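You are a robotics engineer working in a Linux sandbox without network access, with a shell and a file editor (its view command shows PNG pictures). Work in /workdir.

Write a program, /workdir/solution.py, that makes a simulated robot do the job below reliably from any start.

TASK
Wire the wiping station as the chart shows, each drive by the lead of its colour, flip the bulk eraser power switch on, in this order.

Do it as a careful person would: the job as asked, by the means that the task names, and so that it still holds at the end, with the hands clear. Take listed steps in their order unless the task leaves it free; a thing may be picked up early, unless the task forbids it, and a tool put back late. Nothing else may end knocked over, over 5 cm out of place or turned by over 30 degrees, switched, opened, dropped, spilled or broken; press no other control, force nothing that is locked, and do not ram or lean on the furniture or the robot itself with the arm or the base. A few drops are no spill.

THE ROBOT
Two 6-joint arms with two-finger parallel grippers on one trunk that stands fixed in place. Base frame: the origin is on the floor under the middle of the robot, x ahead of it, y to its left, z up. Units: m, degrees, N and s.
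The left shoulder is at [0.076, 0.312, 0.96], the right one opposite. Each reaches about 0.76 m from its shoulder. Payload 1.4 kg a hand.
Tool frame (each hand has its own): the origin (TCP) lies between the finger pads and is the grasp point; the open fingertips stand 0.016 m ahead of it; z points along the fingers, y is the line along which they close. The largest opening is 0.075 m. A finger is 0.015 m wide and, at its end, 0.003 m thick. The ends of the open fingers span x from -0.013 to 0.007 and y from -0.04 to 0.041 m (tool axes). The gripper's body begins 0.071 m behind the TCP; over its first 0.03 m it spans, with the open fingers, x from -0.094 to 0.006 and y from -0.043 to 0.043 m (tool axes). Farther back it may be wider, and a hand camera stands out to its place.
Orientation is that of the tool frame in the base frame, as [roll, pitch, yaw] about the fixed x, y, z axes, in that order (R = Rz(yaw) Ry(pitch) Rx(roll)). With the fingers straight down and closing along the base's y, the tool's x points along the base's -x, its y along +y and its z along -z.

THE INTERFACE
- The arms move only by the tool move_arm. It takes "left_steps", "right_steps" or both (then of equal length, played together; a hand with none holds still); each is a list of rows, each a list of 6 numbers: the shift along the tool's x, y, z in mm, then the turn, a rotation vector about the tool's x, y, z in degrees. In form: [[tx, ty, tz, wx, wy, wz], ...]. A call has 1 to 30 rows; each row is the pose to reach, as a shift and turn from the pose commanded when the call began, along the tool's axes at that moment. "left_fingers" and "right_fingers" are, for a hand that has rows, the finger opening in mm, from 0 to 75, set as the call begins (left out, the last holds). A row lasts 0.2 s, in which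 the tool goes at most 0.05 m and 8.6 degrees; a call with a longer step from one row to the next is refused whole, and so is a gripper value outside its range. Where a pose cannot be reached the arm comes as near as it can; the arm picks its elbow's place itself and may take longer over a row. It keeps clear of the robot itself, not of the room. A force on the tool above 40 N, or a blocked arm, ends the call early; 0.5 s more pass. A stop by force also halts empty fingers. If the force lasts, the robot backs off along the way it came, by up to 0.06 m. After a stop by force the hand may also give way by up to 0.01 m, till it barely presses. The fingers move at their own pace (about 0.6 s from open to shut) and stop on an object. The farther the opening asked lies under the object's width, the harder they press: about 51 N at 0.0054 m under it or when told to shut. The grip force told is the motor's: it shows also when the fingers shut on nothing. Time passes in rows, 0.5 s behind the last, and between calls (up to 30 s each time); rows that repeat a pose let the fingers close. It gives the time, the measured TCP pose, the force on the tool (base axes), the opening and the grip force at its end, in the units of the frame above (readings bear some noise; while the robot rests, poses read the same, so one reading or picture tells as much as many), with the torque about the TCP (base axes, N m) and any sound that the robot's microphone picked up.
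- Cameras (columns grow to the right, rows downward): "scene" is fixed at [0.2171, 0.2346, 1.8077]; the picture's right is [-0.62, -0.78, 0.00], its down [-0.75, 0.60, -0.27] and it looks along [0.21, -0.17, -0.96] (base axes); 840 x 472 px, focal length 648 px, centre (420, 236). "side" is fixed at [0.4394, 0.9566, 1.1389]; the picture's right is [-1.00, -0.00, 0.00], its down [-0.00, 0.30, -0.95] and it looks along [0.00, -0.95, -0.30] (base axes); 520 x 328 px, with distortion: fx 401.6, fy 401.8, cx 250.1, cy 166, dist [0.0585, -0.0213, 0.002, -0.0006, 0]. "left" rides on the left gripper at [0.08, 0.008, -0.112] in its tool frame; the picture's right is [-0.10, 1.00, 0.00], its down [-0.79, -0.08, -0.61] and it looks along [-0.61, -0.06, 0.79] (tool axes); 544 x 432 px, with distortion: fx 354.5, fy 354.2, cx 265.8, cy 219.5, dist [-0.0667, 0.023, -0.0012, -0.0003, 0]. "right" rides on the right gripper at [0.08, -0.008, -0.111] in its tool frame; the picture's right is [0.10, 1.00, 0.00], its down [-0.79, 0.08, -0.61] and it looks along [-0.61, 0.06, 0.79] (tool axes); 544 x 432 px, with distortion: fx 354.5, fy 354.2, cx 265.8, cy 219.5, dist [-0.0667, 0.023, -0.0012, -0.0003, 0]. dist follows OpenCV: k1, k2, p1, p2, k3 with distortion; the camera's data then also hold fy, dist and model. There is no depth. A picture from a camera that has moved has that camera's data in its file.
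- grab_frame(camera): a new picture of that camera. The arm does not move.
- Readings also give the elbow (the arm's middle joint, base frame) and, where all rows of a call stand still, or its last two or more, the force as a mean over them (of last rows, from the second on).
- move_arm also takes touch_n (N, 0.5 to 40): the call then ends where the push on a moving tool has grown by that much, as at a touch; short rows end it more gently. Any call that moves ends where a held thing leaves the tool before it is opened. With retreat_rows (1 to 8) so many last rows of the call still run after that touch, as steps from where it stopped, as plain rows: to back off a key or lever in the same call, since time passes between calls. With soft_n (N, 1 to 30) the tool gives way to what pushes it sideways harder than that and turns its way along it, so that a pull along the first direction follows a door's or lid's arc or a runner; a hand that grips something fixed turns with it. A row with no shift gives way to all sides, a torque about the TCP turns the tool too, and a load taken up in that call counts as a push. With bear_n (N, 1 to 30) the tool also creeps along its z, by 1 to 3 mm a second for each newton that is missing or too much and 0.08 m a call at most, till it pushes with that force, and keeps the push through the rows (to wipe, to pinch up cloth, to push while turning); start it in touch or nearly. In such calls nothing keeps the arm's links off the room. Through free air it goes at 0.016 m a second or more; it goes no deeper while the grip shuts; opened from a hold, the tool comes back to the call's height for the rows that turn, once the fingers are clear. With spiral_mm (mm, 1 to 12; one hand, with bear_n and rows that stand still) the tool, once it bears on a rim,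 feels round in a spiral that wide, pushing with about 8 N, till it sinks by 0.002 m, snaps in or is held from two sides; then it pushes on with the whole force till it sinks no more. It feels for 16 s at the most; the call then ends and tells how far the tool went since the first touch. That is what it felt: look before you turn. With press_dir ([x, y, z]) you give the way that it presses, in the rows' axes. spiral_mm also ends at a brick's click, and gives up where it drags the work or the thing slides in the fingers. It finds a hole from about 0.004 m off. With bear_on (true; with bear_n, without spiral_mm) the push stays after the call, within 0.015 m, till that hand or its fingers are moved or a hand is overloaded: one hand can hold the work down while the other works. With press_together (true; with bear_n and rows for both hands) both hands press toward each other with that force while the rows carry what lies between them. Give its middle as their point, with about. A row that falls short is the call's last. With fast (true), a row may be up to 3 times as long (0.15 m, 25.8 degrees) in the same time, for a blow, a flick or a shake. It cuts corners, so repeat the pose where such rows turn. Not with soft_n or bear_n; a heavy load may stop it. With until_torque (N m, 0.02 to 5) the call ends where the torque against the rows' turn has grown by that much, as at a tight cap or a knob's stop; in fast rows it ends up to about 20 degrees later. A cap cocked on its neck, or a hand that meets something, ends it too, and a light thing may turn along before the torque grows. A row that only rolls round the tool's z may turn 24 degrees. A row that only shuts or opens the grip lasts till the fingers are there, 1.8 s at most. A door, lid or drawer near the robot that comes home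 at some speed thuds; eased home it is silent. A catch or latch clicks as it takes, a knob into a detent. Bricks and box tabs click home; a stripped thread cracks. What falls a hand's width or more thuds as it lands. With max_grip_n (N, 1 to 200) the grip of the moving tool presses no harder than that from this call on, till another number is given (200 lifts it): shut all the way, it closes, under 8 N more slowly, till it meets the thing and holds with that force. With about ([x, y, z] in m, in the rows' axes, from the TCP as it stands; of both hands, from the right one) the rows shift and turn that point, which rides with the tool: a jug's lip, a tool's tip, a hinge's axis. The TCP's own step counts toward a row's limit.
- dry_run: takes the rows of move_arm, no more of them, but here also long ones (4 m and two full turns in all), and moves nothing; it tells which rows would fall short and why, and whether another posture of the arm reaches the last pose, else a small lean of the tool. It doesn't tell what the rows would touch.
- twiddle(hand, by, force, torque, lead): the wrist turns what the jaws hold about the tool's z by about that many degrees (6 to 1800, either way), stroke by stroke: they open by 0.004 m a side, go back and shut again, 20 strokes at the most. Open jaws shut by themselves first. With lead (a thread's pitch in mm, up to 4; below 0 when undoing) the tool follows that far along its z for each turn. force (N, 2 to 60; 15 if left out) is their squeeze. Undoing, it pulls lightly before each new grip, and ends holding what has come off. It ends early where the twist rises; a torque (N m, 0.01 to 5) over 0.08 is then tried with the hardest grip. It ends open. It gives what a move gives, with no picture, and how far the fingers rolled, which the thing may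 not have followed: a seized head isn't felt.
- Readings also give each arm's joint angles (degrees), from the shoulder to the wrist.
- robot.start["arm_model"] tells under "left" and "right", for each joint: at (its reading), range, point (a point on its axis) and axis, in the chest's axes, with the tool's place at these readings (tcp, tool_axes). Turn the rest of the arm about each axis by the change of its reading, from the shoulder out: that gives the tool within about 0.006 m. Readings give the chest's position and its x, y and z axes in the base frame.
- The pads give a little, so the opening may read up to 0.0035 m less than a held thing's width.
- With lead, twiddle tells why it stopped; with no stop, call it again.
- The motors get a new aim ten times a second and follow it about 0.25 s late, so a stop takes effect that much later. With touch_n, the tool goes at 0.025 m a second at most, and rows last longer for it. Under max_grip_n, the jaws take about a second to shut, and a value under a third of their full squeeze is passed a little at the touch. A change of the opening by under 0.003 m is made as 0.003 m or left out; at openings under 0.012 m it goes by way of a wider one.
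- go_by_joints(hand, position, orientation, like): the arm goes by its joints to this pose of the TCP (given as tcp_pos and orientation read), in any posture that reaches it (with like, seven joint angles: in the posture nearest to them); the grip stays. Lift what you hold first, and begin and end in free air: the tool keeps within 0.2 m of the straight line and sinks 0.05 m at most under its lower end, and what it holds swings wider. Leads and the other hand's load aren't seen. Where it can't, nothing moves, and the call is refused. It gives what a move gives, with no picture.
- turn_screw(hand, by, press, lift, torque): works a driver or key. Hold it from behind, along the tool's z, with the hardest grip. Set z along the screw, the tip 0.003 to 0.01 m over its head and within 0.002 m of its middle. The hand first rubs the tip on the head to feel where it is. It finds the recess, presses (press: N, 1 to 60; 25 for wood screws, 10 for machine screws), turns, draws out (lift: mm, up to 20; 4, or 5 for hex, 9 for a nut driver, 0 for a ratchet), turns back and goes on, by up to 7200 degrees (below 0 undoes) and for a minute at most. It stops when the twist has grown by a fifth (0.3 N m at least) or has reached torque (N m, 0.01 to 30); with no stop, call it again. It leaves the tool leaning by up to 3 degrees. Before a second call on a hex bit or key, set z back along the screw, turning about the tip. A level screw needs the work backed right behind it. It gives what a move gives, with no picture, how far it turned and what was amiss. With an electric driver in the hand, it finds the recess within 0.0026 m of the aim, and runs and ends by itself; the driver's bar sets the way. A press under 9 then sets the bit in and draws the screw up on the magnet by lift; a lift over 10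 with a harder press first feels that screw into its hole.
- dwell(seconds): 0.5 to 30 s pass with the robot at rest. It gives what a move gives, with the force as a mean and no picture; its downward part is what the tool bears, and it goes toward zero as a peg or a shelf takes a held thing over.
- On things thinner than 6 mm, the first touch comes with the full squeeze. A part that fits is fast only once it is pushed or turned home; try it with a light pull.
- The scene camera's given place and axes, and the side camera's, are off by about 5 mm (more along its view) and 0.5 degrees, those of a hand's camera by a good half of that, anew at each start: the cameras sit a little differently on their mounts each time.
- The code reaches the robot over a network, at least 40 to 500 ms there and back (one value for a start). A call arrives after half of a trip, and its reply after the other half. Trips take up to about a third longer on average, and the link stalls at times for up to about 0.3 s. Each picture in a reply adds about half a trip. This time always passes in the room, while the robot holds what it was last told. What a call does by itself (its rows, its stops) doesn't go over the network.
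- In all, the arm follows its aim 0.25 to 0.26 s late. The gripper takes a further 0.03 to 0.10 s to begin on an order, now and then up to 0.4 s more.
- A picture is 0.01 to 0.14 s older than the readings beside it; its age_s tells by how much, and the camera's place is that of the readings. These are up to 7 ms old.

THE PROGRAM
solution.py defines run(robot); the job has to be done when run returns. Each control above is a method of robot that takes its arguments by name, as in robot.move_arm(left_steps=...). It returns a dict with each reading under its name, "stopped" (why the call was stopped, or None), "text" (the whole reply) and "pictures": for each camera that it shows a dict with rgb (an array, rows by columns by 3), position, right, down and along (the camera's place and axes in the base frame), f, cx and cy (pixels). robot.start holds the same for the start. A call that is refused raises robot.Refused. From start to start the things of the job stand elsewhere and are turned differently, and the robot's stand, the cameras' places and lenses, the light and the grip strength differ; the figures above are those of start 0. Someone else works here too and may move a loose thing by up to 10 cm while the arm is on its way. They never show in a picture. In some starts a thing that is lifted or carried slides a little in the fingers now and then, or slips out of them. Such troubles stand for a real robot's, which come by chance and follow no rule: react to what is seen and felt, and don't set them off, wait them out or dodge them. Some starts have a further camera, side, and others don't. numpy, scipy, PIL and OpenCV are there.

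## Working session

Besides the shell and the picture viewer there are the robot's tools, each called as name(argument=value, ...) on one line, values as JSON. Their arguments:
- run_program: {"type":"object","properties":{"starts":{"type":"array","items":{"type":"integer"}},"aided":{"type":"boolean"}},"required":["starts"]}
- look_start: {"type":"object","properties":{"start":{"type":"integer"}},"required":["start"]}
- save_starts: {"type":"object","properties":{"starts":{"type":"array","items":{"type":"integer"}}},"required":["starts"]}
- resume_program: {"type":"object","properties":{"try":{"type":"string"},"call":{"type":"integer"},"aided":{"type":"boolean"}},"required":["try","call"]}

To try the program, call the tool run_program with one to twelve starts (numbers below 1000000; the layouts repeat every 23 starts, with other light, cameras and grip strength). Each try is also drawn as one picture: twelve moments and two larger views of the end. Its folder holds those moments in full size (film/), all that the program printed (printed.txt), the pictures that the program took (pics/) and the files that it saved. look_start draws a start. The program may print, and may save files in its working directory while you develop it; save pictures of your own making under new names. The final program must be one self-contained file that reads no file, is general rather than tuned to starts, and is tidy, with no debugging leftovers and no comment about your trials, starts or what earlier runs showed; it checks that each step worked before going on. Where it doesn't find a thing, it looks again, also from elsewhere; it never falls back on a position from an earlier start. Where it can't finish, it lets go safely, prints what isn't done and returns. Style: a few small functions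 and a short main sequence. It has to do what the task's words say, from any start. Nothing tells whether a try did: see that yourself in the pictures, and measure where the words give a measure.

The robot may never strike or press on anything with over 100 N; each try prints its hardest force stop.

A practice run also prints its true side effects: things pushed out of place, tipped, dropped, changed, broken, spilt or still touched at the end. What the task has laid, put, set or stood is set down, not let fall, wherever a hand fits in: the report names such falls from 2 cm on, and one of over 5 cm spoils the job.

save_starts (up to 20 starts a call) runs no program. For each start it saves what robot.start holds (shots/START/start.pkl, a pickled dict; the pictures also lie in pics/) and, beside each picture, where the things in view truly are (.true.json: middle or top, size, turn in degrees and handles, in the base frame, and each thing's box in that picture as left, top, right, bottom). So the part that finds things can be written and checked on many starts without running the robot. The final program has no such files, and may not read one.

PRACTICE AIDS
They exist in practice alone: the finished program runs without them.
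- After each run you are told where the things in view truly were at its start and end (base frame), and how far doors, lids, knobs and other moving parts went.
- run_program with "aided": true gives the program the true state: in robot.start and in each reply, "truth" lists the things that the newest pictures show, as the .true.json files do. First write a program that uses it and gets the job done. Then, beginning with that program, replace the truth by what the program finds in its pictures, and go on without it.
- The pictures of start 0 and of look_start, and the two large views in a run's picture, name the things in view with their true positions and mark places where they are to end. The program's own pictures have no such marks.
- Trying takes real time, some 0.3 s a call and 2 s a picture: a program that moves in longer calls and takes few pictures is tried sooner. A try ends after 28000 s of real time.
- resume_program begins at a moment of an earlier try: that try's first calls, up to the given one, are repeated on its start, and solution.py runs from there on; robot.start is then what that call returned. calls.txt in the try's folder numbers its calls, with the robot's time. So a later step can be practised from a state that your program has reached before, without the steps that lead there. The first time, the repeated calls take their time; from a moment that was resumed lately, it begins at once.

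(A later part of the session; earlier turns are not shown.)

```bash
cd /workdir && cat job.py
```

```text
from plug import *
from leads import *
from chart import *

GRIP = np.array([-0.0038, 0, 0.0117])
LEAN = 59
SNUG = np.array([-0.002, 0, -0.0023])
HANG = np.array([0.395, 0.03, 0.875])
SEARCH = np.array([[0, 0, 0], [0, 0, 1], [-3, 0, 2], [0, 3, -1], [3, 0, 3], [0, -3, -2], [0, 0, 0]]) / 100
PATIENCE = 2400


def heading_of(T):
    return np.degrees(np.arctan2(-T[0, 1], T[1, 1]))


def lean_of(T):
    return np.degrees(np.arctan2(norm(T[:2, 2]), -T[2, 2]))


def grasp(point, heading, back=0.0, rise=0.0, lean=LEAN):
    """The tool's pose for holding an upright plug at this point, or back from there and above."""
    return tool(point + rot(0, 0, heading) @ [-back, 0, rise], heading, lean) @ frame(-GRIP)


HELD = inv(grasp(np.zeros(3), 0))


class Lost(Exception):
    """A hand has lost its end of the lead, or has to take it anew."""

    def __init__(self, side):
        self.side = side


class Arms(Rig):
    """The rig with its hand cameras, calibrated on the fingers, and with what the hands hold."""

    def __init__(self, robot):
        self.told, self.mount, self.holds = {}, {}, {}
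        for side in SIDES:
            picture, hand = robot.start["pictures"][side], read_pose(robot.start, side)
            self.told[side] = inv(hand) @ placed(picture)
            view = View(picture, hand, self.told[side])
            view.free[330:] = 0
            hand = fit([view], fingers(robot.start[side + "_grip_width"]), hand, [0.003, 0.003, 0.004] + [0.3] * 3, (25, 8, 3))[0]
            self.mount[side] = inv(hand) @ placed(picture)
        super().__init__(robot)

    def play(self, paths, fingers=None):
        for side in fingers or {}:
            self.holds.pop(side, None)
        done = super().play(paths, fingers)
        for side, thing in list(self.holds.items()):
            if self.width(side) < {"cable": 0.0003, "plug": 0.013}[thing]:
                print("SLIPPED", side, thing, self.width(side))  #D
                del self.holds[side]
                raise Lost(side)
        return done

    def wait(self, seconds):
        self.state = self.robot.dwell(seconds=seconds)

    def lag(self, side):
        """How far the hand is held above its aim."""
        return self.pose(side)[2, 3] - self.aimed(side)[2, 3]

    def look(self, side):
        picture = self.robot.grab_frame(camera=side)["pictures"][side]
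        return View(picture, self.corrected(side, placed(picture) @ inv(self.told[side])), self.mount[side], self.width(side))

    def look_past_fingers(self, side, T):
        """One view from T, put together from a picture with shut and one with open fingers."""
        self.play({side: self.path(side, [T]) + [joints(side, T)] * 2}, {side: 0})
        shut = self.look(side)
        self.grip(side, 75)
        view = self.look(side)
        both, fill = shut.free * view.free > 0, shut.free > view.free
        view.rgb[fill], view.free[fill] = shut.rgb[fill] * view.rgb[both].mean(0) / shut.rgb[both].mean(0), 1
        return view

    def together(self, poses, speed=0.3):
        """Moves both arms through their poses in the same time."""
        paths = {side: np.array(self.path(side, poses[side], speed)) for side in poses}
        count = max(map(len, paths.values()))
        for side, path in paths.items():
            rows, times = np.r_[[self.aim[side]], path], np.linspace(0, len(path), count + 1)[1:]
            paths[side] = list(np.array([np.interp(times, range(len(rows)), q) for q in rows.T]).T)
        return self.play(paths)


def home(side):
    return tool([0.3, 0.35 * SIGN[side], 1.04], 0, 30)


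def leave_start(arms):
    """Brings both hands home, over whatever stands beside the table."""
    ways = {side: [home(side)] for side in SIDES}
    for side in SIDES:
        y = arms.pose(side)[1, 3]
        if abs(y) > 0.5:
            ways[side][:0] = tool([0.25, y, 1.13], 15 * SIGN[side], 55), up(home(side), 0.06)
    arms.together(ways, 0.4)


def watching(point, heading, distance=0.09):
    return grasp(point, heading, distance, distance, 45)


class Station:
    """The poses of the rack and, in its axes, of the hub, what goes where, and what is plugged in."""

    def __init__(self):
        self.rack, self.hub, self.drives, self.ports, self.seated = None, None, None, None, set()

    def find(self, arms, side):
        """Finds the rack and the hub from above; gives the view that shows them, or None."""
        for point in ((0.37, 0.04, 0.96), (0.35, 0.08, 0.97), (0.38, 0, 0.95), (0.36, 0.04, 1.0)):
            view = arms.look_past_fingers(side, tool(point, 0, 22))
            rack, order, quality = find_rack(view)
            hub, digits = find_hub(view, rack @ frame([-0.105, 0, -0.0755]), (0.04, 0.07))
            print("survey", side, rack[:3, 3], turn_of(rack), order, quality, (inv(rack) @ hub)[:3, 3], turn_of(hub), digits)  #D
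            if quality > 0.7 and digits >= 5:
                self.rack, self.hub, self.drives = rack, inv(rack) @ hub, order
                return view

    def sights(self, arms, side):
        """An arm's joint readings in three postures, each with the hand's pose as seen in the rack's axes."""
        view, s = self.find(arms, side), SIGN[side]
        if view is None:
            return []
        seen = [(view, self.rack)]
        for T in (watching(HANG, -55 * s), grasp(self.rack[:3, 3] + [-0.08, 0, 0.06], 20 * s)):
            arms.move(side, T)
            view = arms.look(side)
            rack, quality = fit([view], rack_parts(self.drives), self.rack, [0.012] * 3 + [3] * 3, (60, 40, 20, 8, 3))
            print("  sight", rack[:3, 3], turn_of(rack), quality)  #D
            seen += [(view, rack)] * int(quality > 0.7)
        return [(side, joints(side, view.hand), inv(rack) @ view.hand) for view, rack in seen]

    def survey(self, arms):
        """Reads the chart, and finds the station and by it the errors of the joints' readings."""
        for attempt in range(3):
            sights = []
            for side in SIDES:
                sights += self.sights(arms, side)
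                for y, yaw in np.array([(0.05, 0), (0.15, -10)]) * SIGN[side]:
                    self.ports = self.ports or read_chart(arms.look_past_fingers(side, tool([0.43, y, 1.07], yaw, 40)))
                arms.move(side, home(side))
            offsets, rack, misfit = calibrate(sights)
            print("CALIBRATED", offsets, rack[:3, 3], turn_of(rack), misfit, len(sights), self.ports)  #D
            if self.ports and len(sights) >= 6 - attempt and misfit < 3 + attempt:
                arms.correct(offsets)
                self.rack, self.table = rack, rack[2, 3] - 0.104
                return True
        return False

    def socket(self, colour, end):
        if end == "drive":
            return self.rack @ frame(DRIVES[self.drives.index(colour)])
        return self.rack @ self.hub @ frame(PORTS[self.ports.index(colour)] if end == "hub" else SWITCH * [0, 1, 0])

    def refit(self, view, end, clear=False):
        """Corrects the station's pose from a close view of the drives and of the hub's digits; False if it does not show."""
        level = frame(self.rack[:3, 3], rot(0, 0, turn_of(self.rack)[2]))
        rack, quality = fit([view], rack_parts(self.drives), level, [0.005] * 3 + [0.7, 0.7, 1.5], (30, 15, 8, 3))
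        if clear and quality < 0.5:
            rack, quality = fit([view], rack_parts(self.drives), level, [0.015] * 3 + [1, 1, 3], (60, 40, 20, 8, 3))
        self.dbg = f"{quality:.2f} {(rack[:3, 3] * 1000).round(1)} {turn_of(rack).round(1)}"  #D
        if quality > 0.5:
            self.rack = rack
        if end == "drive":
            return quality > 0.4
        if clear:
            hub = find_hub(view, self.rack @ self.hub, (0.02, 0.018))[0]
            hub, digits = fit_digits(view, hub, [0.005, 0.005, 0.003, 0.3, 0.1, 1.5])
            change = inv(self.rack @ self.hub) @ hub
            self.dbg += f" n{digits} {(change[:3, 3] * 1000).round(1)}"  #D
            if digits >= 3 and abs(change[2, 3]) < 0.0025:
                self.hub = self.hub @ frame(change[:3, 3] * [1, 1, 0], rot(0, 0, turn_of(change)[2]))
        else:
            hub, digits = fit_digits(view, self.rack @ self.hub, [0.001 if quality > 0.5 else 0.003] * 3 + [0.15, 0.1, 0.3])
            self.dbg += f" n{digits} {((hub - self.rack @ self.hub)[:3, 3] * 1000).round(1)}"  #D
            self.rack = hub @ inv(self.hub)
        return quality > 0.4 or digits >= 3

    def clear_of_leads(self, side, T):
        """T, shifted outward to where the camera can rise and sink without hooking a wired lead."""
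        gap = SIGN[side] * (at(T, HAND[-2])[1] - self.rack[1, 3])
        return frame([0, SIGN[side] * np.clip(0.24 - gap, 0, 0.08), 0]) @ T


def touch_table(arms, side, T):
    """Lowers the fingertips to T and on until the table holds them back, and gives its height."""
    give = T[2, 3] - forward(side, pushing(side, T, FINGERTIP, [0, 0, -8]))[2, 3]
    for depth in (0.003, 0.009, 0.015):
        arms.move(side, up(T, -give - depth), speed=0.06)
        if arms.lag(side) > 0.85 * give + 0.001:
            break
    return min(at(arms.pose(side), [[0.006, 0, 0.016], [-0.007, 0, 0.016]])[:, 2])


def pinch(arms, side, station, plan):
    """Takes a lead by its cable and lifts it a little."""
    opening, trim = float(np.clip(2000 * plan.room - 18, 14, 36)), np.zeros(3)
    outside = station.clear_of_leads(side, up(plan.pose, 0.05))
    arms.move(side, up(outside, 0.06), outside, up(plan.pose, 0.05), fingers=75)
    view = arms.look(side)
    T = aim_pinch(view, plan)
    for attempt in range(3):
        if T is None:
            break
        arms.move(side, frame(trim) @ up(T, 0.02), fingers=opening, settle=plan.room < 0.02)
        height, now = touch_table(arms, side, frame(trim) @ T), arms.pose(side)
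        T = aim_pinch(view, plan._replace(pose=up(T, height - at(T, FINGERTIP)[2])))
        if T is None:
            break
        off = at(inv(now), T[:3, 3])
        print("  touch", round(height, 4), "off", off, opening)  #D
        if abs(off[1]) * 1000 > max(opening / 2 - 7, 3) and attempt < 2:
            trim += now[:3, 1] * off[1] * [0.8, 0.8, 0]
            arms.move(side, up(now, 0.02))
            continue
        arms.play({side: [joints(side, up(arms.aimed(side), -0.004))] * 3}, {side: 0})
        arms.move(side, up(now, 0.055), speed=0.15)
        print("  pinched", arms.width(side))  #D
        if 0.0003 < arms.width(side) < 0.0045:
            arms.move(side, outside, up(outside, 0.06), speed=0.2)
            arms.holds[side] = "cable"
            return True
        arms.move(side, up(now, 0.01))
        arms.grip(side, opening)
        break
    arms.move(side, up(plan.pose, 0.05), outside, up(outside, 0.06))
    return False


def lay_down(arms, side, station, fast=False):
    """Lays what a hand may still hold on the table: at its side, or before the hub if it is fast in a drive."""
    print("LAY DOWN", side)  #D
    arms.holds.pop(side, None)
    s, z = SIGN[side], min(arms.aimed(side)[2, 3], 1.08)
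    x, far, near = (station.rack[0, 3] - 0.2, 0, 0) if fast else (0.43, 0.33 * s, 0.24 * s)
    high = tool([x, 0.04 + far, z], 0, np.interp(z, (0.85, 1.08), (10, 50)))
    arms.move(side, high, tool([x, 0.04 + near, station.table + 0.03], 0, 20), speed=0.2)
    arms.grip(side, 40)
    arms.move(side, up(arms.aimed(side), 0.1), home(side))


def pick_lead(arms, station, colours, sides):
    """Looks over the table until a hand has pinched one of these leads behind a plug; gives the hand and the pinch."""
    missed = []
    for x, y in ((0.49, 0.35), (0.42, 0.2), (0.55, 0.33)):
        for side in list(sides):
            s = SIGN[side]
            for attempt in range(4):
                view = arms.look_past_fingers(side, tool([x, 0.04 + y * s, 0.93], -90 * s, -8))
                middle = [x + 0.03, 0.04 + (y - 0.12) * s, station.table + 0.003]
                plan = plan_pinch(side, view, middle, colours, station.rack, station.rack @ station.hub, missed)
                if not plan:
                    sides.reverse()
                    break
                print("plan", side, plan.colour, plan.pose[:3, 3], plan.way, round(plan.room, 3), np.round(plan_pinch.dbg[:3], 1))  #D
                if pinch(arms, side, station, plan):
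                    if plan.way:
                        return side, plan
                    lay_down(arms, side, station)
                missed.append(at(plan.pose, FINGERTIP))
                arms.move(side, tool([0.45, 0.04 + y * s, 0.93], 0, 0))
            arms.move(side, home(side))
    return None, None


def find_held(views):
    """The pose in the hand of a plug that the fingers have centred: how far ahead and how high its edges show."""
    shifts, score = np.moveaxis(np.mgrid[-0.02:0.0141:0.001, -0.0006:0.0007:0.0006, -0.014:0.011:0.0003], 0, -1).reshape(-1, 3), 0
    points = np.linspace(CREASES[:, [0, 1, 2]], CREASES[:, [0, 3, 4]], 7, axis=1) / 1000
    for view in views:
        rgb = cv2.GaussianBlur(np.sqrt(view.rgb), (0, 0), 0.8)
        pixels = view.pixels(at(view.hand @ HELD, shifts[:, None, None] + points))
        along = pixels[0, :, -1] - pixels[0, :, 0]
        gx, gy = (sample(cv2.Sobel(rgb, cv2.CV_32F, *d), pixels).mean(2) for d in ((1, 0), (0, 1)))
        score += np.log(norm(gx * along[:, 1:] - gy * along[:, :1], axis=2) / norm(along, axis=1) + 3) @ CREASES[:, 5]
    return HELD @ frame(shifts[score.argmax()] * [1, 0, 1])


def facing(side, plug):
    """The heading, of the two, at which this hand takes the plug by its narrow sides."""
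    return (heading_of(plug) + 55 * SIGN[side] + 90) % 180 - 90 - 55 * SIGN[side]


def present(arms, side, plug):
    """Turns and shifts the other hand if this one cannot take the plug that hangs from it; True if it did."""
    other, s = OTHER[side], SIGN[side]
    moves = [frame(HANG, rot(0, 0, turn)) @ frame(-plug[:3, 3]) for turn in range(-90, 91, 5)]
    strain = lambda M: abs(facing(side, M @ plug) + 50 * s)
    holding = lambda T: abs(heading_of(T) - 45 * s) + 20 * max(4 - slack(other, T), 0)
    move = min(moves, key=lambda M: max(strain(M), holding(M @ arms.aimed(other))) + 0.3 * strain(M))
    if strain(np.eye(4)) < max(35, strain(move) + 12) and norm(plug[:3, 3] - HANG) < 0.055:
        return False
    print("  present", turn_of(move), HANG - plug[:3, 3])  #D
    arms.together({other: [move @ arms.aimed(other)], side: [watching(HANG, heading_of(arms.aimed(side)))]}, 0.15)
    return True


def spot(arms, side, colour):
    """The pose of the hanging plug, from looks in two directions; None if it does not show."""
    headings, swinging = [3 - 100 * SIGN[side], 3 - 43 * SIGN[side]], True
    for attempt, shift in enumerate(SEARCH):
        seen = []
        for heading in headings:
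            turn = np.linspace(heading_of(arms.aimed(side)), heading, 4)[1:]
            arms.move(side, *[watching(HANG + shift, angle) for angle in turn], fingers=75)
            if swinging:
< truncated lines 315-353 >
...ve(side, T, settle=True)
    return False


def catch(arms, side, colour):
    """Takes the plug that hangs from the other hand."""
    lean, rise = LEAN + 1, 0.0025 if arms.holds[OTHER[side]] == "cable" else 0.005
    arms.colour = colour  #D
    for attempt in range(5):
        plug = spot(arms, side, colour)
        if plug is None:
            break
        T, heading = catching(side, plug, rise, lean), facing(side, plug)
        before = frame(rot(0, 0, heading) @ [-0.055, 0, 0.01]) @ T
        arms.move(side, watching(plug[:3, 3], heading, 0.075), before, T, fingers=50, speed=0.25, settle=True)
        if close_on(arms, side, T, 0.0165 + 0.0001 * attempt):
            arms.holds[side] = "plug"
            return True
        lean += 2 * (0.02 < arms.width(side) < 0.04)
        arms.grip(side, 60)
        arms.move(side, before, speed=0.2)
    return False


def raised(side):
    """The pose in which the other end of a lead, held by a plug, hangs ready."""
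    return grasp(HANG + [0.028, 0.035 * SIGN[side], 0.285], -70 * SIGN[side])


def ready(side):
    return grasp(HANG + [0.02, 0.09 * SIGN[side], 0.14], -30 * SIGN[side])


def hand_over(arms, side, plan):
    """From a pinched cable to the far plug in the other hand, with the near plug hanging from it."""
    other, s = OTHER[side], SIGN[side]
    place = lambda x, y, z, yaw, lean: tool(HANG + [x, y * s, z], yaw * s, lean)
    arms.move(side, tool([0.45, arms.aimed(side)[1, 3], 0.95], 0.6 * heading_of(plan.pose), 15), speed=0.3)
    top = 0.305 - plan.way
    arms.together({side: [place(0.01, 0.24, top, -10, 50), place(-0.035, 0.035, top, -50, 60)], other: [watching(HANG, 70 * s)]}, 0.25)
    if not catch(arms, other, plan.colour):
        return False
    arms.together({side: [place(0, 0.11, 0.15, -60, 60), place(-0.008, 0.012, plan.way + 0.005, -60, 70)],
                   other: [place(0, -0.08, 0.13, 70, LEAN), raised(other)]}, 0.2)
    arms.grip(side, 75)
    return True


class Reaching:
    """A hand at a socket or the switch. Places are those of the tip of what it holds, in the target's axes."""

    def __init__(self, arms, side, station, colour, end, held=HELD):
        self.arms, self.side, self.station, self.target = arms, side, station, (colour, end)
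        self.held, self.socket = held, station.socket(colour, end)
        self.trim, self.level, self.pull, self.drift = np.array([0, -0.001 * SIGN[side], 0]), 0, 4.2, 0

    def pose(self, place, tilt=0):
        return self.socket @ frame(place, rot(0, tilt, 0)) @ frame(-TIP) @ inv(self.held)

    def place(self):
        return at(inv(self.socket) @ self.arms.pose(self.side) @ self.held, TIP)

    def row(self, place, force, going=(0, 0, 0), tilt=0):
        """Joint aims for exerting a force at a place, with what the joints' friction takes when the tip is on its way."""
        T = self.pose(place, tilt)
        way = joints(self.side, self.pose(place + 0.001 * np.array(going), tilt)) - joints(self.side, T)
        return pushing(self.side, T, at(self.held, TIP), self.socket[:3, :3] @ force) + FRICTION * np.tanh(way / 0.03)

    def look(self, clear=False):
        view = self.arms.look(self.side)
        self.sighted = self.station.refit(view, self.target[1], clear)
        self.seen = inv(self.station.socket(*self.target)) @ view.hand
        print("  ", *self.target, self.arms.robot.tag, "q", self.station.dbg, "miss", (self.miss() * 1000).round(1), turn_of(self.seen @ self.held).round(1), self.arms.heard, self.arms.robot.near(str(self.target[0]), view.hand @ self.held))  #D
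        return view

    def miss(self):
        return at(self.seen @ self.held, TIP) - [0, 0, self.level]

    def approach(self, *places):
        """Looks at the target from these places, and gives the views."""
        views = []
        for place in places:
            self.arms.move(self.side, self.pose(place), speed=0.25)
            views.append(self.look(clear=True))
            self.socket = self.station.socket(*self.target)
        return views


class Plugging(Reaching):
    """A held plug at its socket."""

    def entered(self):
        x, y, z = self.miss()
        return abs(x) < 0.007 and abs(y) < 0.003 and -0.012 < z < -0.0013

    def land(self, place, first):
        """Sets the tip down. The first time tells how high the surface shows."""
        self.landed = place + self.trim
        hover = self.arms.path(self.side, [self.pose(self.landed + [0, 0, 0.006])], 0.15)
        self.arms.play({self.side: hover + shake(hover[-1]) + [self.row(self.landed, [0, 0, -f], (0, 0, -1)) for f in (0, 2, 4, 4)]})
        self.look()
        x, y, z = self.miss()
        if first and (abs(z) < 0.0013 or x > 0.005 and abs(z) < 0.0025):
            self.level = z
        self.trim = np.clip(self.trim + (place - self.miss()) * [1, 1, 0] * (0.9 if first else 0.6), -0.012, 0.012)

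    def draw_back(self):
        """Drags the tip over the socket's mouth and presses; the next drag allows for how this one fell short or strayed."""
        x, y, z = self.miss()
        ways = np.r_[np.arange(0, x + 0.009, 0.0015), x + 0.009]
        rows = [self.row(self.landed - [way, 0, 0], [-self.pull, 0, -4], (-1, 0, 0)) for way in ways]
        presses = ((0.007, 7), (0.002, 10), (0, 10), (0, 10), (0, 4))
        self.arms.play({self.side: rows + [self.row(self.landed - [x + way, 0, 0], [0, 0, -f], (0, 0, -1)) for way, f in presses]})
        self.look()
        self.pull = min(self.pull + 0.7 * (self.miss()[0] > -0.003), 7)
        self.drift = np.clip(0.65 * (self.miss()[1] - y), -0.002, 0.002)

    def enter(self, aside):
        """Measures how the plug sits in the fingers, sets it down behind the socket and draws it back until it drops in."""
        self.held, self.level = find_held(self.approach((-0.04, 0, 0.035), (0.006, 0, 0.016))), 0
        print("   held", ((inv(HELD) @ self.held)[:3, 3] * 1000).round(1), self.arms.width(self.side))  #D
        for attempt, behind in enumerate((0.008, 0.006, 0.006, 0.008, 0.006, 0.007)):
            if not self.sighted:
                break
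            self.land(np.array([behind, aside - self.drift, 0]), attempt == 0)
            x, y, z = self.miss()
            if not self.entered() and 0.002 < x < 0.014 and abs(y - aside + self.drift) < 0.0012 and z > -0.003:
                self.draw_back()
            if self.entered():
                return True
        return False

    def seat(self):
        """Pushes the entered plug home, rocking it more and more, until it snaps in."""
        for force, rock in ((18, -4), (21, -8), (22, 8), (24, -10), (24, 10), (27, -7), (28, 7)):
            if "snap" in self.arms.heard or not self.entered():
                break
            place = self.place() - [0, 0, 0.002]
            steps = ((0.5, 0), (1, 0), (1, 0.4), (1, 0.7), (1, 1), (1, 1), (1, -0.2), (1, -0.5), (0.5, 0), (0, 0), (0, 0))
            self.arms.play({self.side: [self.row(place, [0, 0, -share * force], tilt=tilt * rock) for share, tilt in steps]})
            print("SEAT", force, self.arms.heard)  #D
            if "snap" not in self.arms.heard:
                self.look()
        return "snap" in self.arms.heard

    def pull_out(self, *forces):
        """Draws the plug out of the socket; False if it is fast."""
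        for force in forces:
            place = self.place()
            steps = ((0, 0.5), (0, 1), (0, 1), (0, 1), (0.01, 0.5), (0.025, 0))
            self.arms.play({self.side: [self.row(place + [0, 0, z], [0, 0, share * force]) for z, share in steps]})
            print("PULL", force, self.place() - place, self.arms.heard)  #D
            if self.place()[2] > place[2] + 0.012:
                return True
        self.arms.move(self.side, self.pose(place))
        return False

    def leave(self):
        self.arms.play({self.side: [joints(self.side, self.arms.pose(self.side))]}, {self.side: 32})
        self.arms.move(self.side, self.pose((-0.035, 0, 0.002)), self.pose((-0.08, 0, 0.035)), home(self.side), speed=0.3)


def plug_in(arms, side, station, colour, end):
    """Puts the held plug into its socket and lets go of it."""
    plug, arms.heard = Plugging(arms, side, station, colour, end), ""
    if (end, arms.robot.force_hang.get(end, 0)) == (end, 1):  #D
        arms.robot.force_hang[end] = 0; plug.approach((-0.04, 0, 0.035), (0.006, 0, 0.016)); raise Lost(side)  #D
    for aside in (0, 0.0007, -0.0007):
        if plug.enter(aside) and plug.seat() or not plug.pull_out(7, 11) and plug.entered():
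            station.seated.add((colour, end))
            return plug.leave()
    raise Lost(side)


def beside(station, colour, side):
    """Where this hand waits with its end of a lead while the other works at the drive."""
    return grasp(station.socket(colour, "drive")[:3, 3] + [-0.045, 0.135 * SIGN[side], 0.12], -45 * SIGN[side], lean=55)


def unplug(arms, side, station, colour):
    """Takes a lead's plug out of its drive again."""
    print("UNPLUG", side, colour)  #D
    plug = Plugging(arms, side, station, colour, "drive")
    arms.move(side, plug.pose((-0.08, 0, 0.035)), fingers=36)
    plug.approach((-0.04, 0, 0.015), (-0.025, 0, 0))
    arms.move(side, plug.pose((0.003, 0, -0.005)), speed=0.15, settle=True)
    if 0.015 < arms.grip(side, 0) < 0.0175 and plug.pull_out(18, 27):
        arms.holds[side] = "plug"
        station.seated.remove((colour, "drive"))
    else:
        plug.leave()


def drive_hand(station, colour):
    """The hand that takes a lead's end to its drive, so that both ends are in easy reach."""
    reach = lambda side, end: slack(side, station.socket(colour, end) @ frame([0, 0, 0.03]) @ inv(HELD))
    return max(SIDES, key=lambda side: min(reach(side, "drive"), reach(OTHER[side], "hub")))


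def connect(arms, station, colour):
    """With one plug in each hand: the drive's end first, then the hub's."""
    side = drive_hand(station, colour)
    other = OTHER[side]
    drive, port = station.socket(colour, "drive")[:3, 3], station.socket(colour, "hub")[:3, 3]
    arms.together({side: [ready(side), grasp(drive + [-0.08, 0, 0.11], 0)],
                   other: [ready(other), beside(station, colour, other)]}, 0.25)
    plug_in(arms, side, station, colour, "drive")
    arms.move(other, grasp(port + [-0.07, 0, 0.13], 0), speed=0.25)
    plug_in(arms, other, station, colour, "hub")


def hang_again(arms, station, colour, side):
    """Lets this hand's end of the lead hang from the other hand once more, pulled straight; False if that hand has no plug."""
    other = OTHER[side]
    print("HANG AGAIN", side, arms.holds)  #D
    if side not in arms.holds:
        arms.grip(side, 40)
    if (colour, "drive") in station.seated:
        arms.move(side, up(arms.aimed(side), 0.04), ready(side), beside(station, colour, side))
        unplug(arms, other, station, colour)
    if arms.holds.get(other) != "plug":
        return False
    arms.together({k: [up(arms.aimed(k), 0.04), ready(k)] for k in SIDES}, 0.2)
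    low = grasp(HANG, -60 * SIGN[side], 0, 0.02) if side in arms.holds else watching(HANG, -60 * SIGN[side])
    arms.together({other: [raised(other)], side: [low]}, 0.2)
    if side in arms.holds:
        arms.look(side)  #D
        arms.play({side: [pushing(side, up(low, -0.03 * share), GRIP, [0, 0, -6 * share]) for share in (0.3, 0.6, 0.8, 1, 1, 1, 1)]})
        arms.look(side)  #D
        arms.move(side, up(low, -0.005), speed=0.1)
        arms.look(side)  #D
    arms.grip(side, 75)
    return True


def wire(arms, station, side, plan):
    """From a pinched lead to both its ends in their sockets; where that fails, the hands let go of it."""
    for attempt in range(5):
        try:
            hanging = hang_again(arms, station, plan.colour, side) if attempt else hand_over(arms, side, plan)
            if hanging and catch(arms, side, plan.colour):
                arms.robot.check("both", arms, station, plan.colour, side)  #D
                return connect(arms, station, plan.colour)
            if (plan.colour, "drive") not in station.seated:
                break
        except Lost as lost:
            side = lost.side
    let_go(arms, station, (plan.colour, "drive") in station.seated)


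def let_go(arms, station, fast):
    """Frees both hands, of which the last lays down what it holds: before the hub if the lead's other end is fast."""
    order, arms.holds = sorted(SIDES, key=lambda side: (side in arms.holds, arms.width(side) < 0.02)), {}
    arms.grip(order[0], 60)
    arms.move(order[0], arms.aimed(order[0]) @ frame([0, 0, -0.05]), home(order[0]))
    lay_down(arms, order[1], station, fast)


def switch_on(arms, station):
    """Pushes the lever away from the robot with the shut fingers, and looks whether it leans that way."""
    side, start = "right", np.array([-0.026, 0, 0.013])
    for force in (9, 14, 20, 26):
        tips = Reaching(arms, side, station, None, "switch", inv(tool(TIP, 0, 50) @ frame(-FINGERTIP)))
        arms.move(side, tips.pose((-0.06, 0, 0.11)), fingers=0)
        tips.approach((-0.045, 0, 0.03))
        arms.move(side, tips.pose(start), settle=True)
        tips.look()
        aim = start + np.clip(start - tips.miss(), -0.006, 0.006)
        arms.move(side, tips.pose(aim), settle=True)
        arms.heard = ""; tips.look()  #D
        steps = [(way, 0) for way in np.linspace(0, 0.021, 8)] + [(0.021, share * force) for share in (0, 0.3, 0.6, 1, 1, 1, 0.5, 0)]
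        arms.play({side: [tips.row(aim + [way, 0, 0], [f, 0, -0.3 * f], (1, 0, 0)) for way, f in steps]})
        tips.look()  #D
        arms.move(side, tips.pose((-0.04, 0, 0.035)), tips.pose((-0.06, 0, 0.11)))
        view = arms.look_past_fingers(side, tool([0.37, 0, 0.97], 0, 22))
        station.refit(view, "drive", True)
        lean = switch_lean(view, find_hub(view, station.rack @ station.hub, (0.03, 0.018))[0])
        print("SWITCH", force, arms.heard, station.dbg, lean)  #D
        if lean > 0:
            break
    arms.move(side, home(side))
    return lean > 0


def run(robot):
    arms, station, sides = Arms(robot), Station(), list(SIDES)
    sides = sides[::robot.first]  #D
    leave_start(arms)
    if not station.survey(arms):
        return print("Nothing done: the station or its chart was not found.")
    robot.check("cal", arms, station)  #D
    todo = lambda: [colour for colour in station.ports if (colour, "hub") not in station.seated]
    while todo() and arms.state["t"] < PATIENCE:
        side, plan = pick_lead(arms, station, [colour for colour in todo() if (colour, "drive") not in station.seated], sides)
        if not plan:
            break
        wire(arms, station, side, plan)
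        robot.grab_frame(camera="scene"), robot.check("done", arms, station, plan.colour, side)  #D
    if todo():
        print("Not done: the leads", ", ".join(todo()), "are not wired, and the switch is still off.")
    elif not switch_on(arms, station):
        print("Not done: all leads are wired, but the switch is still off.")
```

```bash
cd /workdir && sed -n 312,356p job.py; cat core.py
```

```text
            turn = np.linspace(heading_of(arms.aimed(side)), heading, 4)[1:]
            arms.move(side, *[watching(HANG + shift, angle) for angle in turn], fingers=75)
            if swinging:
                arms.wait(3)
            view, swinging = arms.look(side), False
            found, quality = find_plug(view, colour, frame(HANG + shift), 0.075, 42)
            print("  hang", found[:3, 3], round(facing(side, found)), round(180 - lean_of(found)), np.round(find_plug.dbg, 2), arms.robot.tag, arms.robot.near(colour, found))  #D
            seen += [(view, found)] * int(quality > 1.4)
        headings.reverse()
        if len(seen) == 2:
            plug, miss = cross_plug(*zip(*seen), colour)
            print("  cross", plug[:3, 3], round(facing(side, plug)), turn_of(rot(0, 0, -facing(side, plug)) @ plug[:3, :3] @ rot(0, 0, 180 * (abs(facing(side, plug) - heading_of(plug)) % 360 > 90))).round(), round(miss * 1000, 1))  #D
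            if miss < 0.004 + 0.001 * attempt:
                swinging = attempt < 5 and present(arms, side, plug)
                if not swinging:
                    return plug


def catching(side, plug, rise, lean):
    """The tool's pose for taking a hanging plug: it follows the plug's tilt as far as the arm and the cable let it."""
    heading = facing(side, plug)
    x, y, z = rot(0, 0, -heading) @ plug[:3, 2]
    roll, pitch = np.degrees(np.arctan2([-y, x], z))
    pitch = np.interp(pitch, (-20, -3, 0, 4, 8, 15), (-19, -1, 0, 4, 4, 10))
    turns = [rot(0, 0, heading) @ rot(a, 0, 0) @ rot(0, pitch, 0) for a in np.linspace(np.clip(roll, -35, 35), 0, 6)]
    return max((frame(plug[:3, 3], R) @ grasp(np.zeros(3), 0, -0.0035, rise, lean) for R in turns), key=lambda T: min(slack(side, T), 5))


def close_on(arms, side, T, widest):
    """Shuts the fingers on the plug, anew until it sits snugly; False if they do not have it by its narrow sides."""
    for attempt in range(4):
        width = arms.grip(side, 0)
        view = arms.look(side)
        off = (inv(HELD) @ find_held([view]))[:3, 3] - SNUG
        print("CAUGHT", width, (off * 1000).round(1), arms.robot.tag, turn_of(inv(T) @ view.hand).round(1), arms.robot.near(arms.colour, view.hand @ HELD))  #D
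        if not 0.0145 < width < widest:
            break
        if width > 0.0153 and norm(off / [0.005, 1, 0.003], np.inf) < 1 + 0.15 * attempt:
            return True
        arms.grip(side, 50)
        T = T @ HELD @ frame(0.9 * off) @ inv(HELD)
        arms.move(side, T, settle=True)
    return False


from contextlib import suppress
import numpy as np
import cv2
from scipy.spatial.transform import Rotation

SIDES = ("left", "right")
SIGN = {"left": 1, "right": -1}
OTHER = {"left": "right", "right": "left"}
TABLE = 0.74


def rot(*degrees):
    return Rotation.from_rotvec(np.ravel(degrees), degrees=True).as_matrix()


def turn_of(R):
    return Rotation.from_matrix(R[:3, :3]).as_rotvec(degrees=True)


def frame(p=(0, 0, 0), R=np.eye(3)):
    T = np.eye(4)
    T[:3, :3], T[:3, 3] = R, p
    return T


def at(T, points):
    return np.asarray(points) @ T[:3, :3].T + T[:3, 3]


def up(T, dz):
    return frame([0, 0, dz]) @ T


inv = np.linalg.inv
norm = np.linalg.norm
DOWN = np.diag([-1.0, 1, -1])


def tool(p, yaw, lean):
    """Tool pose with the fingers leaning from straight down toward the heading yaw."""
    return frame(p, rot(0, 0, yaw) @ rot(0, -lean, 0) @ DOWN)


WRIST = np.array([-0.044, 0, -0.1663])
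UPPER, FORE, NECK = 0.264, np.array([0.245, 0, 0.06]), 0.074
BEND = np.degrees(np.arctan2(FORE[2], FORE[0]))
LOW = np.array([-140, -88, BEND, -88, -88, -118])
HIGH = np.array([140, 118, 175, 88, 88, 118])
STIFFNESS = np.array([80, 80, 80, 10, 10, 10])
FRICTION = np.array([0.35, 0.7, 1.0, 1.55, 1.2, 1.35])
STICTION = np.array([0.45, 1.1, -1.0, 1.1, 0.9, 1.2])


def base(side):
    return np.array([0.06, 0.3 * SIGN[side], 0.96])


def forward(side, q):
    fore, neck = q[1] + q[2] - 90, q[1] + q[2] + q[3] - 180
    wrist = [0.02, 0, 0] + rot(0, q[1], 0)[:, 2] * UPPER + rot(0, fore, 0) @ FORE - rot(0, neck, 0)[:, 2] * NECK
    R = Rotation.from_euler("ZYX", [q[0], neck, q[4]], degrees=True).as_matrix() @ rot(0, 0, q[5]) @ DOWN
    return frame(base(side) + rot(0, 0, q[0]) @ wrist - R @ WRIST, R)


def joints(side, T):
    """Joint angles for a tool pose; where it is too far away, those of the stretched arm."""
    wrist = at(T, WRIST) - base(side)
    pan = np.degrees(np.arctan2(wrist[1], wrist[0]))
    neck, roll, spin = Rotation.from_matrix(rot(0, 0, -pan) @ T[:3, :3] @ DOWN).as_euler("YXZ")
    out, high = np.hypot(*wrist[:2]) - 0.02 + NECK * np.sin(neck), wrist[2] + NECK * np.cos(neck)
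    fore = norm(FORE)
    cos = np.clip((out ** 2 + high ** 2 - UPPER ** 2 - fore ** 2) / (2 * UPPER * fore), -1, 0.997)
    elbow = np.arccos(cos)
    lift = np.arctan2(out, high) - np.arctan2(fore * np.sin(elbow), UPPER + fore * cos)
    return np.r_[pan, np.degrees([lift, elbow, neck - lift - elbow, roll, spin]) + [0, BEND, 180 - BEND, 0, 0]]


def slack(side, T):
    """Degrees left to the nearest joint limit."""
    q = joints(side, T)
    return np.minimum(q - LOW, HIGH - q).min()


def pushing(side, T, point, force):
    """Joint aims with which the soft arm stays at T and exerts force at a point of the tool."""
    q = joints(side, T)
    lever = [(at(forward(side, q + 0.01 * e), point) - at(forward(side, q), point)) / np.radians(0.01) for e in np.eye(6)]
    return q + np.degrees(np.array(lever) @ force / STIFFNESS)


def read_pose(state, side):
    return frame(state[side + "_tcp_pos"], Rotation.from_euler("xyz", state[side + "_orientation"], degrees=True).as_matrix())


class Rig:
    """The robot, with how far its joints lie off their readings, and the joint angles that each arm was last told."""

    def __init__(self, robot):
        self.robot, self.state, self.aim, self.heard = robot, robot.start, {}, ""
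        self.offset = {side: np.zeros(6) for side in SIDES}
        for side in SIDES:
            self.anchor(side)

    def correct(self, offsets):
        self.aim = {side: self.aim[side] - self.offset[side] + offsets[side] for side in SIDES}
        self.offset = offsets

    def corrected(self, side, T):
        return forward(side, joints(side, T) + self.offset[side])

    def pose(self, side):
        return self.corrected(side, read_pose(self.state, side))

    def aimed(self, side):
        return forward(side, self.aim[side])

    def width(self, side):
        return self.state[side + "_grip_width"]

    def anchor(self, side):
        """Tells the arm to be where it is, so that its aim is known."""
        self.aim[side] = joints(side, self.pose(side))
        with suppress(self.robot.Refused):
            self.state = self.robot.go_by_joints(hand=side, position=self.state[side + "_tcp_pos"],
                                                 orientation=self.state[side + "_orientation"])

    def steps(self, side, rows):
        """The arm's own form of rows of joint angles, of which the last becomes its aim."""
        told = np.clip(np.array(rows) - self.offset[side], LOW + [1, 1, 3, 1, 1, 1], HIGH - 1)
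        begin, self.aim[side] = forward(side, self.aim[side] - self.offset[side]), told[-1] + self.offset[side]
        return [np.r_[S[:3, 3] * 1000, turn_of(S)].tolist() for S in (inv(begin) @ forward(side, q) for q in told)]

    def play(self, paths, fingers=None):
        """Runs rows of joint angles for one or both arms; False if the robot stopped early."""
        count = max(map(len, paths.values()))
        for first in range(0, count, 30):
            call = {side + "_fingers": mm for side, mm in (fingers or {}).items() if first == 0}
            for side, path in paths.items():
                call[side + "_steps"] = self.steps(side, (list(path) + [path[-1]] * count)[first:min(first + 30, count)])
            try:
                self.state = self.robot.move_arm(fast=True, **call)
            except self.robot.Refused:
                self.state = dict(self.state, stopped="refused", heard=None)
            self.heard += str(self.state.get("heard") or "")
            if self.state["stopped"] or "out of reach" in self.state["text"]:
                for side in paths:
                    self.anchor(side)
                return False
        return True

    def path(self, side, poses, speed=0.4):
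        """Rows that ease through the poses at about this top speed."""
        knots = np.array([self.aim[side]] + [joints(side, T) for T in poses])
        fine = np.concatenate([np.linspace(a, b, 12, endpoint=False) for a, b in zip(knots, knots[1:])] + [knots[-1:]])
        places = [forward(side, q) for q in fine]
        steps = [max(norm(a[:3, 3] - b[:3, 3]), norm(turn_of(inv(a) @ b)) * 0.0055, 1e-6)
                 for a, b in zip(places, places[1:])]
        way = np.r_[0, np.cumsum(steps)]
        count = int(np.ceil(way[-1] / (0.2 * speed) * 1.3))
        t = np.arange(1, count + 1) / count
        done = (t - 0.3 * np.sin(2 * np.pi * t) / (2 * np.pi)) * way[-1]
        return list(np.array([np.interp(done, way, q) for q in fine.T]).T)

    def move(self, side, *poses, speed=0.4, fingers=None, settle=False):
        rows = self.path(side, poses, speed)
        if settle:
            rows += shake(rows[-1])
        return self.play({side: rows}, None if fingers is None else {side: fingers})

    def grip(self, side, mm):
        self.play({side: [self.aim[side]]}, {side: mm})
        return self.width(side)


def shake(q):
    """A dying shake about q, which frees the joints from their stiction."""
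    return [q + a * STICTION for a in (1.4, 1.4, -1.2, -1.2, 1.0, 1.0, -0.8, -0.8, 0.6, 0.6, 0)]
```

```bash
cd /workdir && cat tmp/fake.py; cat tmp/sum.py; cat devx.py; cat assemble.py
```

```text
"""kinematic dry run of solution.py with canned pictures and stubbed close-up vision: fake.py src slip_rate seed"""
import sys,os,pickle,glob,traceback; sys.path.insert(0,'/workdir'); os.environ['FAKE']='1'
import solution as M
from solution import *
SRC=sys.argv[1] if len(sys.argv)>1 else '4'; RATE=float(sys.argv[2]) if len(sys.argv)>2 else 0; dice=np.random.default_rng(int(sys.argv[3]) if len(sys.argv)>3 else 1)
class Fake:
    class Refused(Exception): pass
    def __init__(s):
        s.start=pickle.load(open(f'/workdir/runs/019_start{SRC}/rec.pkl','rb'))[2]; s.t=0; s.w={k:.075 for k in SIDES}; s.heard=None; s.k=0; s.calls=s.pics=0
        s.T={k:frame(s.start[k+'_tcp_pos'],Rotation.from_euler('xyz',s.start[k+'_orientation'],degrees=True).as_matrix()) for k in SIDES}
        s.mount={k:inv(s.T[k])@M.placed(s.start['pictures'][k]) for k in SIDES}
    def read(s):
        r=dict(t=round(s.t,1),stopped=None,text='',heard=s.heard); s.heard=None; s.calls+=1
        for k in SIDES:
            T=s.T[k].copy(); T[2,3]+=max(.74-at(T,[0,0,.016])[2],0)
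            r.update({k+'_tcp_pos':T[:3,3].round(4).tolist(),k+'_orientation':Rotation.from_matrix(T[:3,:3]).as_euler('xyz',degrees=True).tolist(),k+'_grip_width':s.w[k],k+'_ft_force':[0,0,0]})
        return r
    def go_by_joints(s,**k): s.t+=.7; return s.read()
    def dwell(s,seconds): s.t+=seconds; return s.read()
    def move_arm(s,fast=True,**kw):
        where=' < '.join(f.name+':'+str(f.lineno) for f in traceback.extract_stack()[::-1] if f.name not in('move_arm','call','play','move','grip','together','<module>'))[:70]
        for k in SIDES:
            if k+'_steps' in kw:
                rows=np.array(kw[k+'_steps']); assert 1<=len(rows)<=30 and np.isfinite(rows).all(),where
                P=[s.T[k]]+[s.T[k]@frame(r[:3]/1000,rot(r[3:])) for r in rows]
                big=max(norm(turn_of(inv(a)@b)) for a,b in zip(P,P[1:]))
                assert all(norm(a[:3,3]-b[:3,3])<.15 for a,b in zip(P,P[1:])) and big<25.8,where
                if big>22: print('BIG TURN',k,round(big,1),where)
                m=min(slack(k,T) for T in P)
                if m<5: print('LOW SLACK',k,round(m,1),where)
                s.T[k]=P[-1]
                if 'seat' in where and dice.random()>8*RATE: s.heard='snap'
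            if k+'_fingers' in kw: s.w[k]=kw[k+'_fingers']/1000 or (.002 if s.T[k][2,3]<.77 and 'pinch' in where else .016 if where.startswith(('catch','unplug','grip_higher')) and dice.random()>8*RATE else 0)
            if s.w[k] in(.016,.002) and dice.random()<RATE: s.w[k]=0
        s.t+=.6+.2*len(rows); return s.read()
    def grab_frame(s,camera):
        s.pics+=1; s.t+=.3
        if camera=='scene': return dict(pictures={})
        f=[f.name for f in traceback.extract_stack()]; tag='survey' if 'survey' in f or 'switch_on' in f else 'over'
        if tag=='survey' and s.T[camera][2,3]>1.03: tag='chart'
        d=SRC if tag!='over' else {'left':'4','right':'5'}[camera]
        g=sorted(glob.glob(f'/workdir/runs/019_start{d}/p*_{camera[0]}{tag}{"A" if s.w[camera]<.03 else "B"}.pkl')) or glob.glob(f'/workdir/runs/019_start4/p*_{camera[0]}{tag}B.pkl')
        p=dict(pickle.load(open(g[0],'rb'))['pictures'][camera])
        if not('look_past_fingers' in f):
            C=s.T[camera]@s.mount[camera]; p.update(position=C[:3,3],right=C[:3,0],down=C[:3,1],along=C[:3,2])
        return dict(pictures={camera:p})
def find_plug(view,colour,guess,far,tilt):
    if far>.03 and np.allclose(guess[:3,:3],np.eye(3)): return frame(guess[:3,3]+dice.normal(0,.01,3),rot(dice.normal(0,12,3)*[1,1,0])@rot(0,0,dice.uniform(0,180))),2*(dice.random()>10*RATE)
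    return guess.copy(),2
find_plug.dbg=(1,1); M.find_plug=find_plug; M.cross_plug=lambda v,p,c:(p[-1].copy(),0.001); M.find_held=lambda v:M.HELD@frame([0,0,.001]); M.aim_pinch=lambda v,p:p.pose
_fit=M.fit; LAST=[]
def fit(views,parts,pose,spread,reaches=(12,5,3)):
    if reaches[0]==60: LAST.append(pose); return pose,1
    return _fit(views,parts,pose,spread,reaches)
M.fit=fit; M.calibrate=lambda s:({k:np.zeros(6) for k in SIDES},LAST[-1],1)
M.Station.refit=lambda *a:None; M.Station.dbg=0
M.Plugging.miss=lambda p:np.array([.004,0,-.0045 if getattr(p,'dragged',0) else 0]); _db=M.Plugging.draw_back
def db(p): _db(p); p.dragged=1
M.Plugging.draw_back=db
if os.path.exists('/workdir/tmp/fake_extra.py'): exec(open('/workdir/tmp/fake_extra.py').read())
os.makedirs('/tmp/fake_start'+SRC,exist_ok=True); os.chdir('/tmp/fake_start'+SRC)
f=Fake(); M.run(f); print('t',f.t,'calls',f.calls,'pics',f.pics)
os.system('rm -rf /tmp/fake_start'+SRC)
import re,sys,glob
for d in sys.argv[1:]:
    out=[]; n=0; t=0; hang=0
    for l in open(d+'/log.txt'):
        m=re.match(r'  #(\d+) \w+ t=([\d.]+)',l)
        if m: n,t=int(m[1]),float(m[2]); continue
        w=l.split()
        if not w: continue
        if w[0]=='plan': out.append(f"\n  #{n} t{t:.0f} {w[2][:3]}/{w[1][0]}"+('*' if 'None' in l else ''))
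        elif w[0]=='hang': hang+=1
        elif w[0]=='pinched': out.append(f"p{float(w[1])*1000:.1f}")
        elif w[0]=='present': out.append('P')
        elif w[0]=='CAUGHT': out.append(f"[{hang}]C{float(w[1])*1000:.1f}"); hang=0
        elif w[0]=='held': out.append('g')
        elif len(w)>2 and w[1] in('drive','hub'):
            k=w[2].split('_')[1][1]
            if k in 'ld': out[-1]+=k
        elif w[0]=='SEAT': out[-1]+='S'+'!'*('snap' in l)
        elif w[0] in('HIGHER','PULL','SLIPPED','LAY','HANG','UNPLUG','EVENT','REFUSED','SWITCH','CAPPED','Not','Traceback'):
            out.append((f"[{hang}]" if hang else '')+f"{w[0]}#{n}"+(':'+' '.join(w[1:])[:60] if w[0] in('EVENT','SLIPPED','REFUSED','Not') else ':'+' '.join(w[1:3]+w[-1:])[:24] if w[0]=='SWITCH' else '')); hang=0
    print(d[5:],f"t{t:.0f}",' '.join(out))
import sys, os, pickle, time
np.set_printoptions(precision=4, suppress=True, linewidth=170)
CAP=1000; FORCE={}
class Stop(BaseException): pass
class Rec:
    """wraps the robot: records replies, logs calls"""
    def __init__(s,robot,verbose=True):
        s.r=robot; s.start=robot.start; s.Refused=robot.Refused; s.last=robot.start; s.n=0; s.t0=time.time(); s.verbose=verbose; s.tag=''; s.truth=[]; s.force_hang={}
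        s.f=open('rec.pkl','wb'); pickle.dump(('start',{},robot.start),s.f)
        n=os.getcwd().split('start')[-1]; s.first=1-2*(int(n)%2) if n.isdigit() else 1
        if n.isdigit(): s.force_hang=dict(FORCE.get(int(n),{}))
    def __getattr__(s,name):
        def call(**k):
            f,names=sys._getframe(1),[]
            while f: names.append(f.f_code.co_name); f=f.f_back
            where=[n for n in names if n not in('look','look_past_fingers','approach','play','move','grip','together','wait','anchor')][0]
            if s.last['t']>CAP and not os.environ.get('FAKE'): raise Stop
            try: r=getattr(s.r,name)(**k)
            except s.Refused as e: print('REFUSED',name,where,str(e)[:200]); raise
            s.n+=1
            pickle.dump((name,k,{a:b for a,b in r.items() if a!='pictures'}),s.f); s.f.flush()
            if 'left_tcp_pos' in r:
                s.last=r
                hs=[h for h in ('left','right') if h+'_steps' in k or k.get('hand')==h]
                if s.verbose: print(f"  #{s.n} {name[:4]} t={r['t']} ({time.time()-s.t0:.0f}s)",*[f"{h[0]}:{r[h+'_tcp_pos']} w={r[h+'_grip_width']} F={r[h+'_ft_force']}" for h in hs],where,r['stopped'] or '',r.get('heard') or '')
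                if r['stopped'] or r.get('heard') not in(None,'','snap','click'): print('EVENT',s.n,where,r['stopped'],r.get('heard'))
            if name=='grab_frame':
                tr=r.get('truth') or []; s.truth=tr['things'] if isinstance(tr,dict) else tr
                s.tag=f"{s.n:03d}_{k['camera'][0]}{where}"+('' if 'look_past_fingers' not in names else 'A' if s.last[k['camera']+'_grip_width']<.03 else 'B')
                pics={c:dict(p,rgb=cv2.imencode('.jpg',p['rgb'],[cv2.IMWRITE_JPEG_QUALITY,97,cv2.IMWRITE_JPEG_SAMPLING_FACTOR,cv2.IMWRITE_JPEG_SAMPLING_FACTOR_444])[1]) for c,p in r['pictures'].items()}
                pickle.dump(dict(r,pictures=pics,last={a:b for a,b in s.last.items() if a!='pictures'},tag=s.tag),open(f"p{s.tag}.pkl",'wb'))
            return r
        return call
    def near(s,col,T):
        P=[t for t in s.truth if t['name']==col+' drive plug']
        if not P: return ''
        t=min(P,key=lambda t:np.linalg.norm(t['centre']-T[:3,3])); return f"TRUE {t['centre']} y{(t['yaw']-90+90)%180-90:.0f} t{t['tilt']}"
    def check(s,name,arms,*rest):
        print('CHECK',name,s.n,arms.state['t']); pickle.dump(({k:v for k,v in arms.__dict__.items() if k not in('robot','state')},[dict(vars(x)) if isinstance(x,Station) else x for x in rest]),open(f'c{s.n:03d}_{name}.pkl','wb'))
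def restore(rb,f):
    d,rest=pickle.load(open(f,'rb')); a=Arms.__new__(Arms); a.__dict__.update(d); a.robot=rb; a.state=rb.start
    st=Station(); st.__dict__.update(rest[0]); return (a,st,*rest[1:])
job_run=run
def run(robot):
    if not os.environ.get('FAKE'): sys.stdout=open('log.txt','w',buffering=1)
    try: job_run(Rec(robot,not os.environ.get('FAKE')))
    except Stop: print('CAPPED')
"""assemble.py dbg|clean [extra.py] -> solution.py"""
import sys,re
HEAD='"""Wires the wiping station as its chart shows, then flips the eraser\'s power switch on."""\n'
mode=sys.argv[1]; head=[]; body=[]
for m in ('core','vis','station','leads','plug','chart','job'):
    L=[]
    for l in open(m+'.py').read().split('\n'):
        if re.match(r'from (core|vis|station|leads|plug|chart) import',l): continue
        if re.match(r'(from|import) ',l): head.append(l); continue
        if l.endswith('#D') and mode=='clean': continue
        L.append(l)
    body.append('\n'.join(L).strip('\n'))
std=sorted(l for l in set(head) if re.search('collections|contextlib|copy|itertools',l)); third=sorted(set(head)-set(std),key=lambda l:(l[0]=='f',l))
out=HEAD+'\n'.join(std)+'\n\n'+'\n'.join(third)+'\n\n'+'\n\n\n'.join(body)+'\n'
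if mode!='clean': out+='\n'+open('devx.py').read()
for f in sys.argv[2:]: out+='\n'+open(f).read()
open('solution.py','w').write(out); print(len(out.split('\n')),'lines')
```

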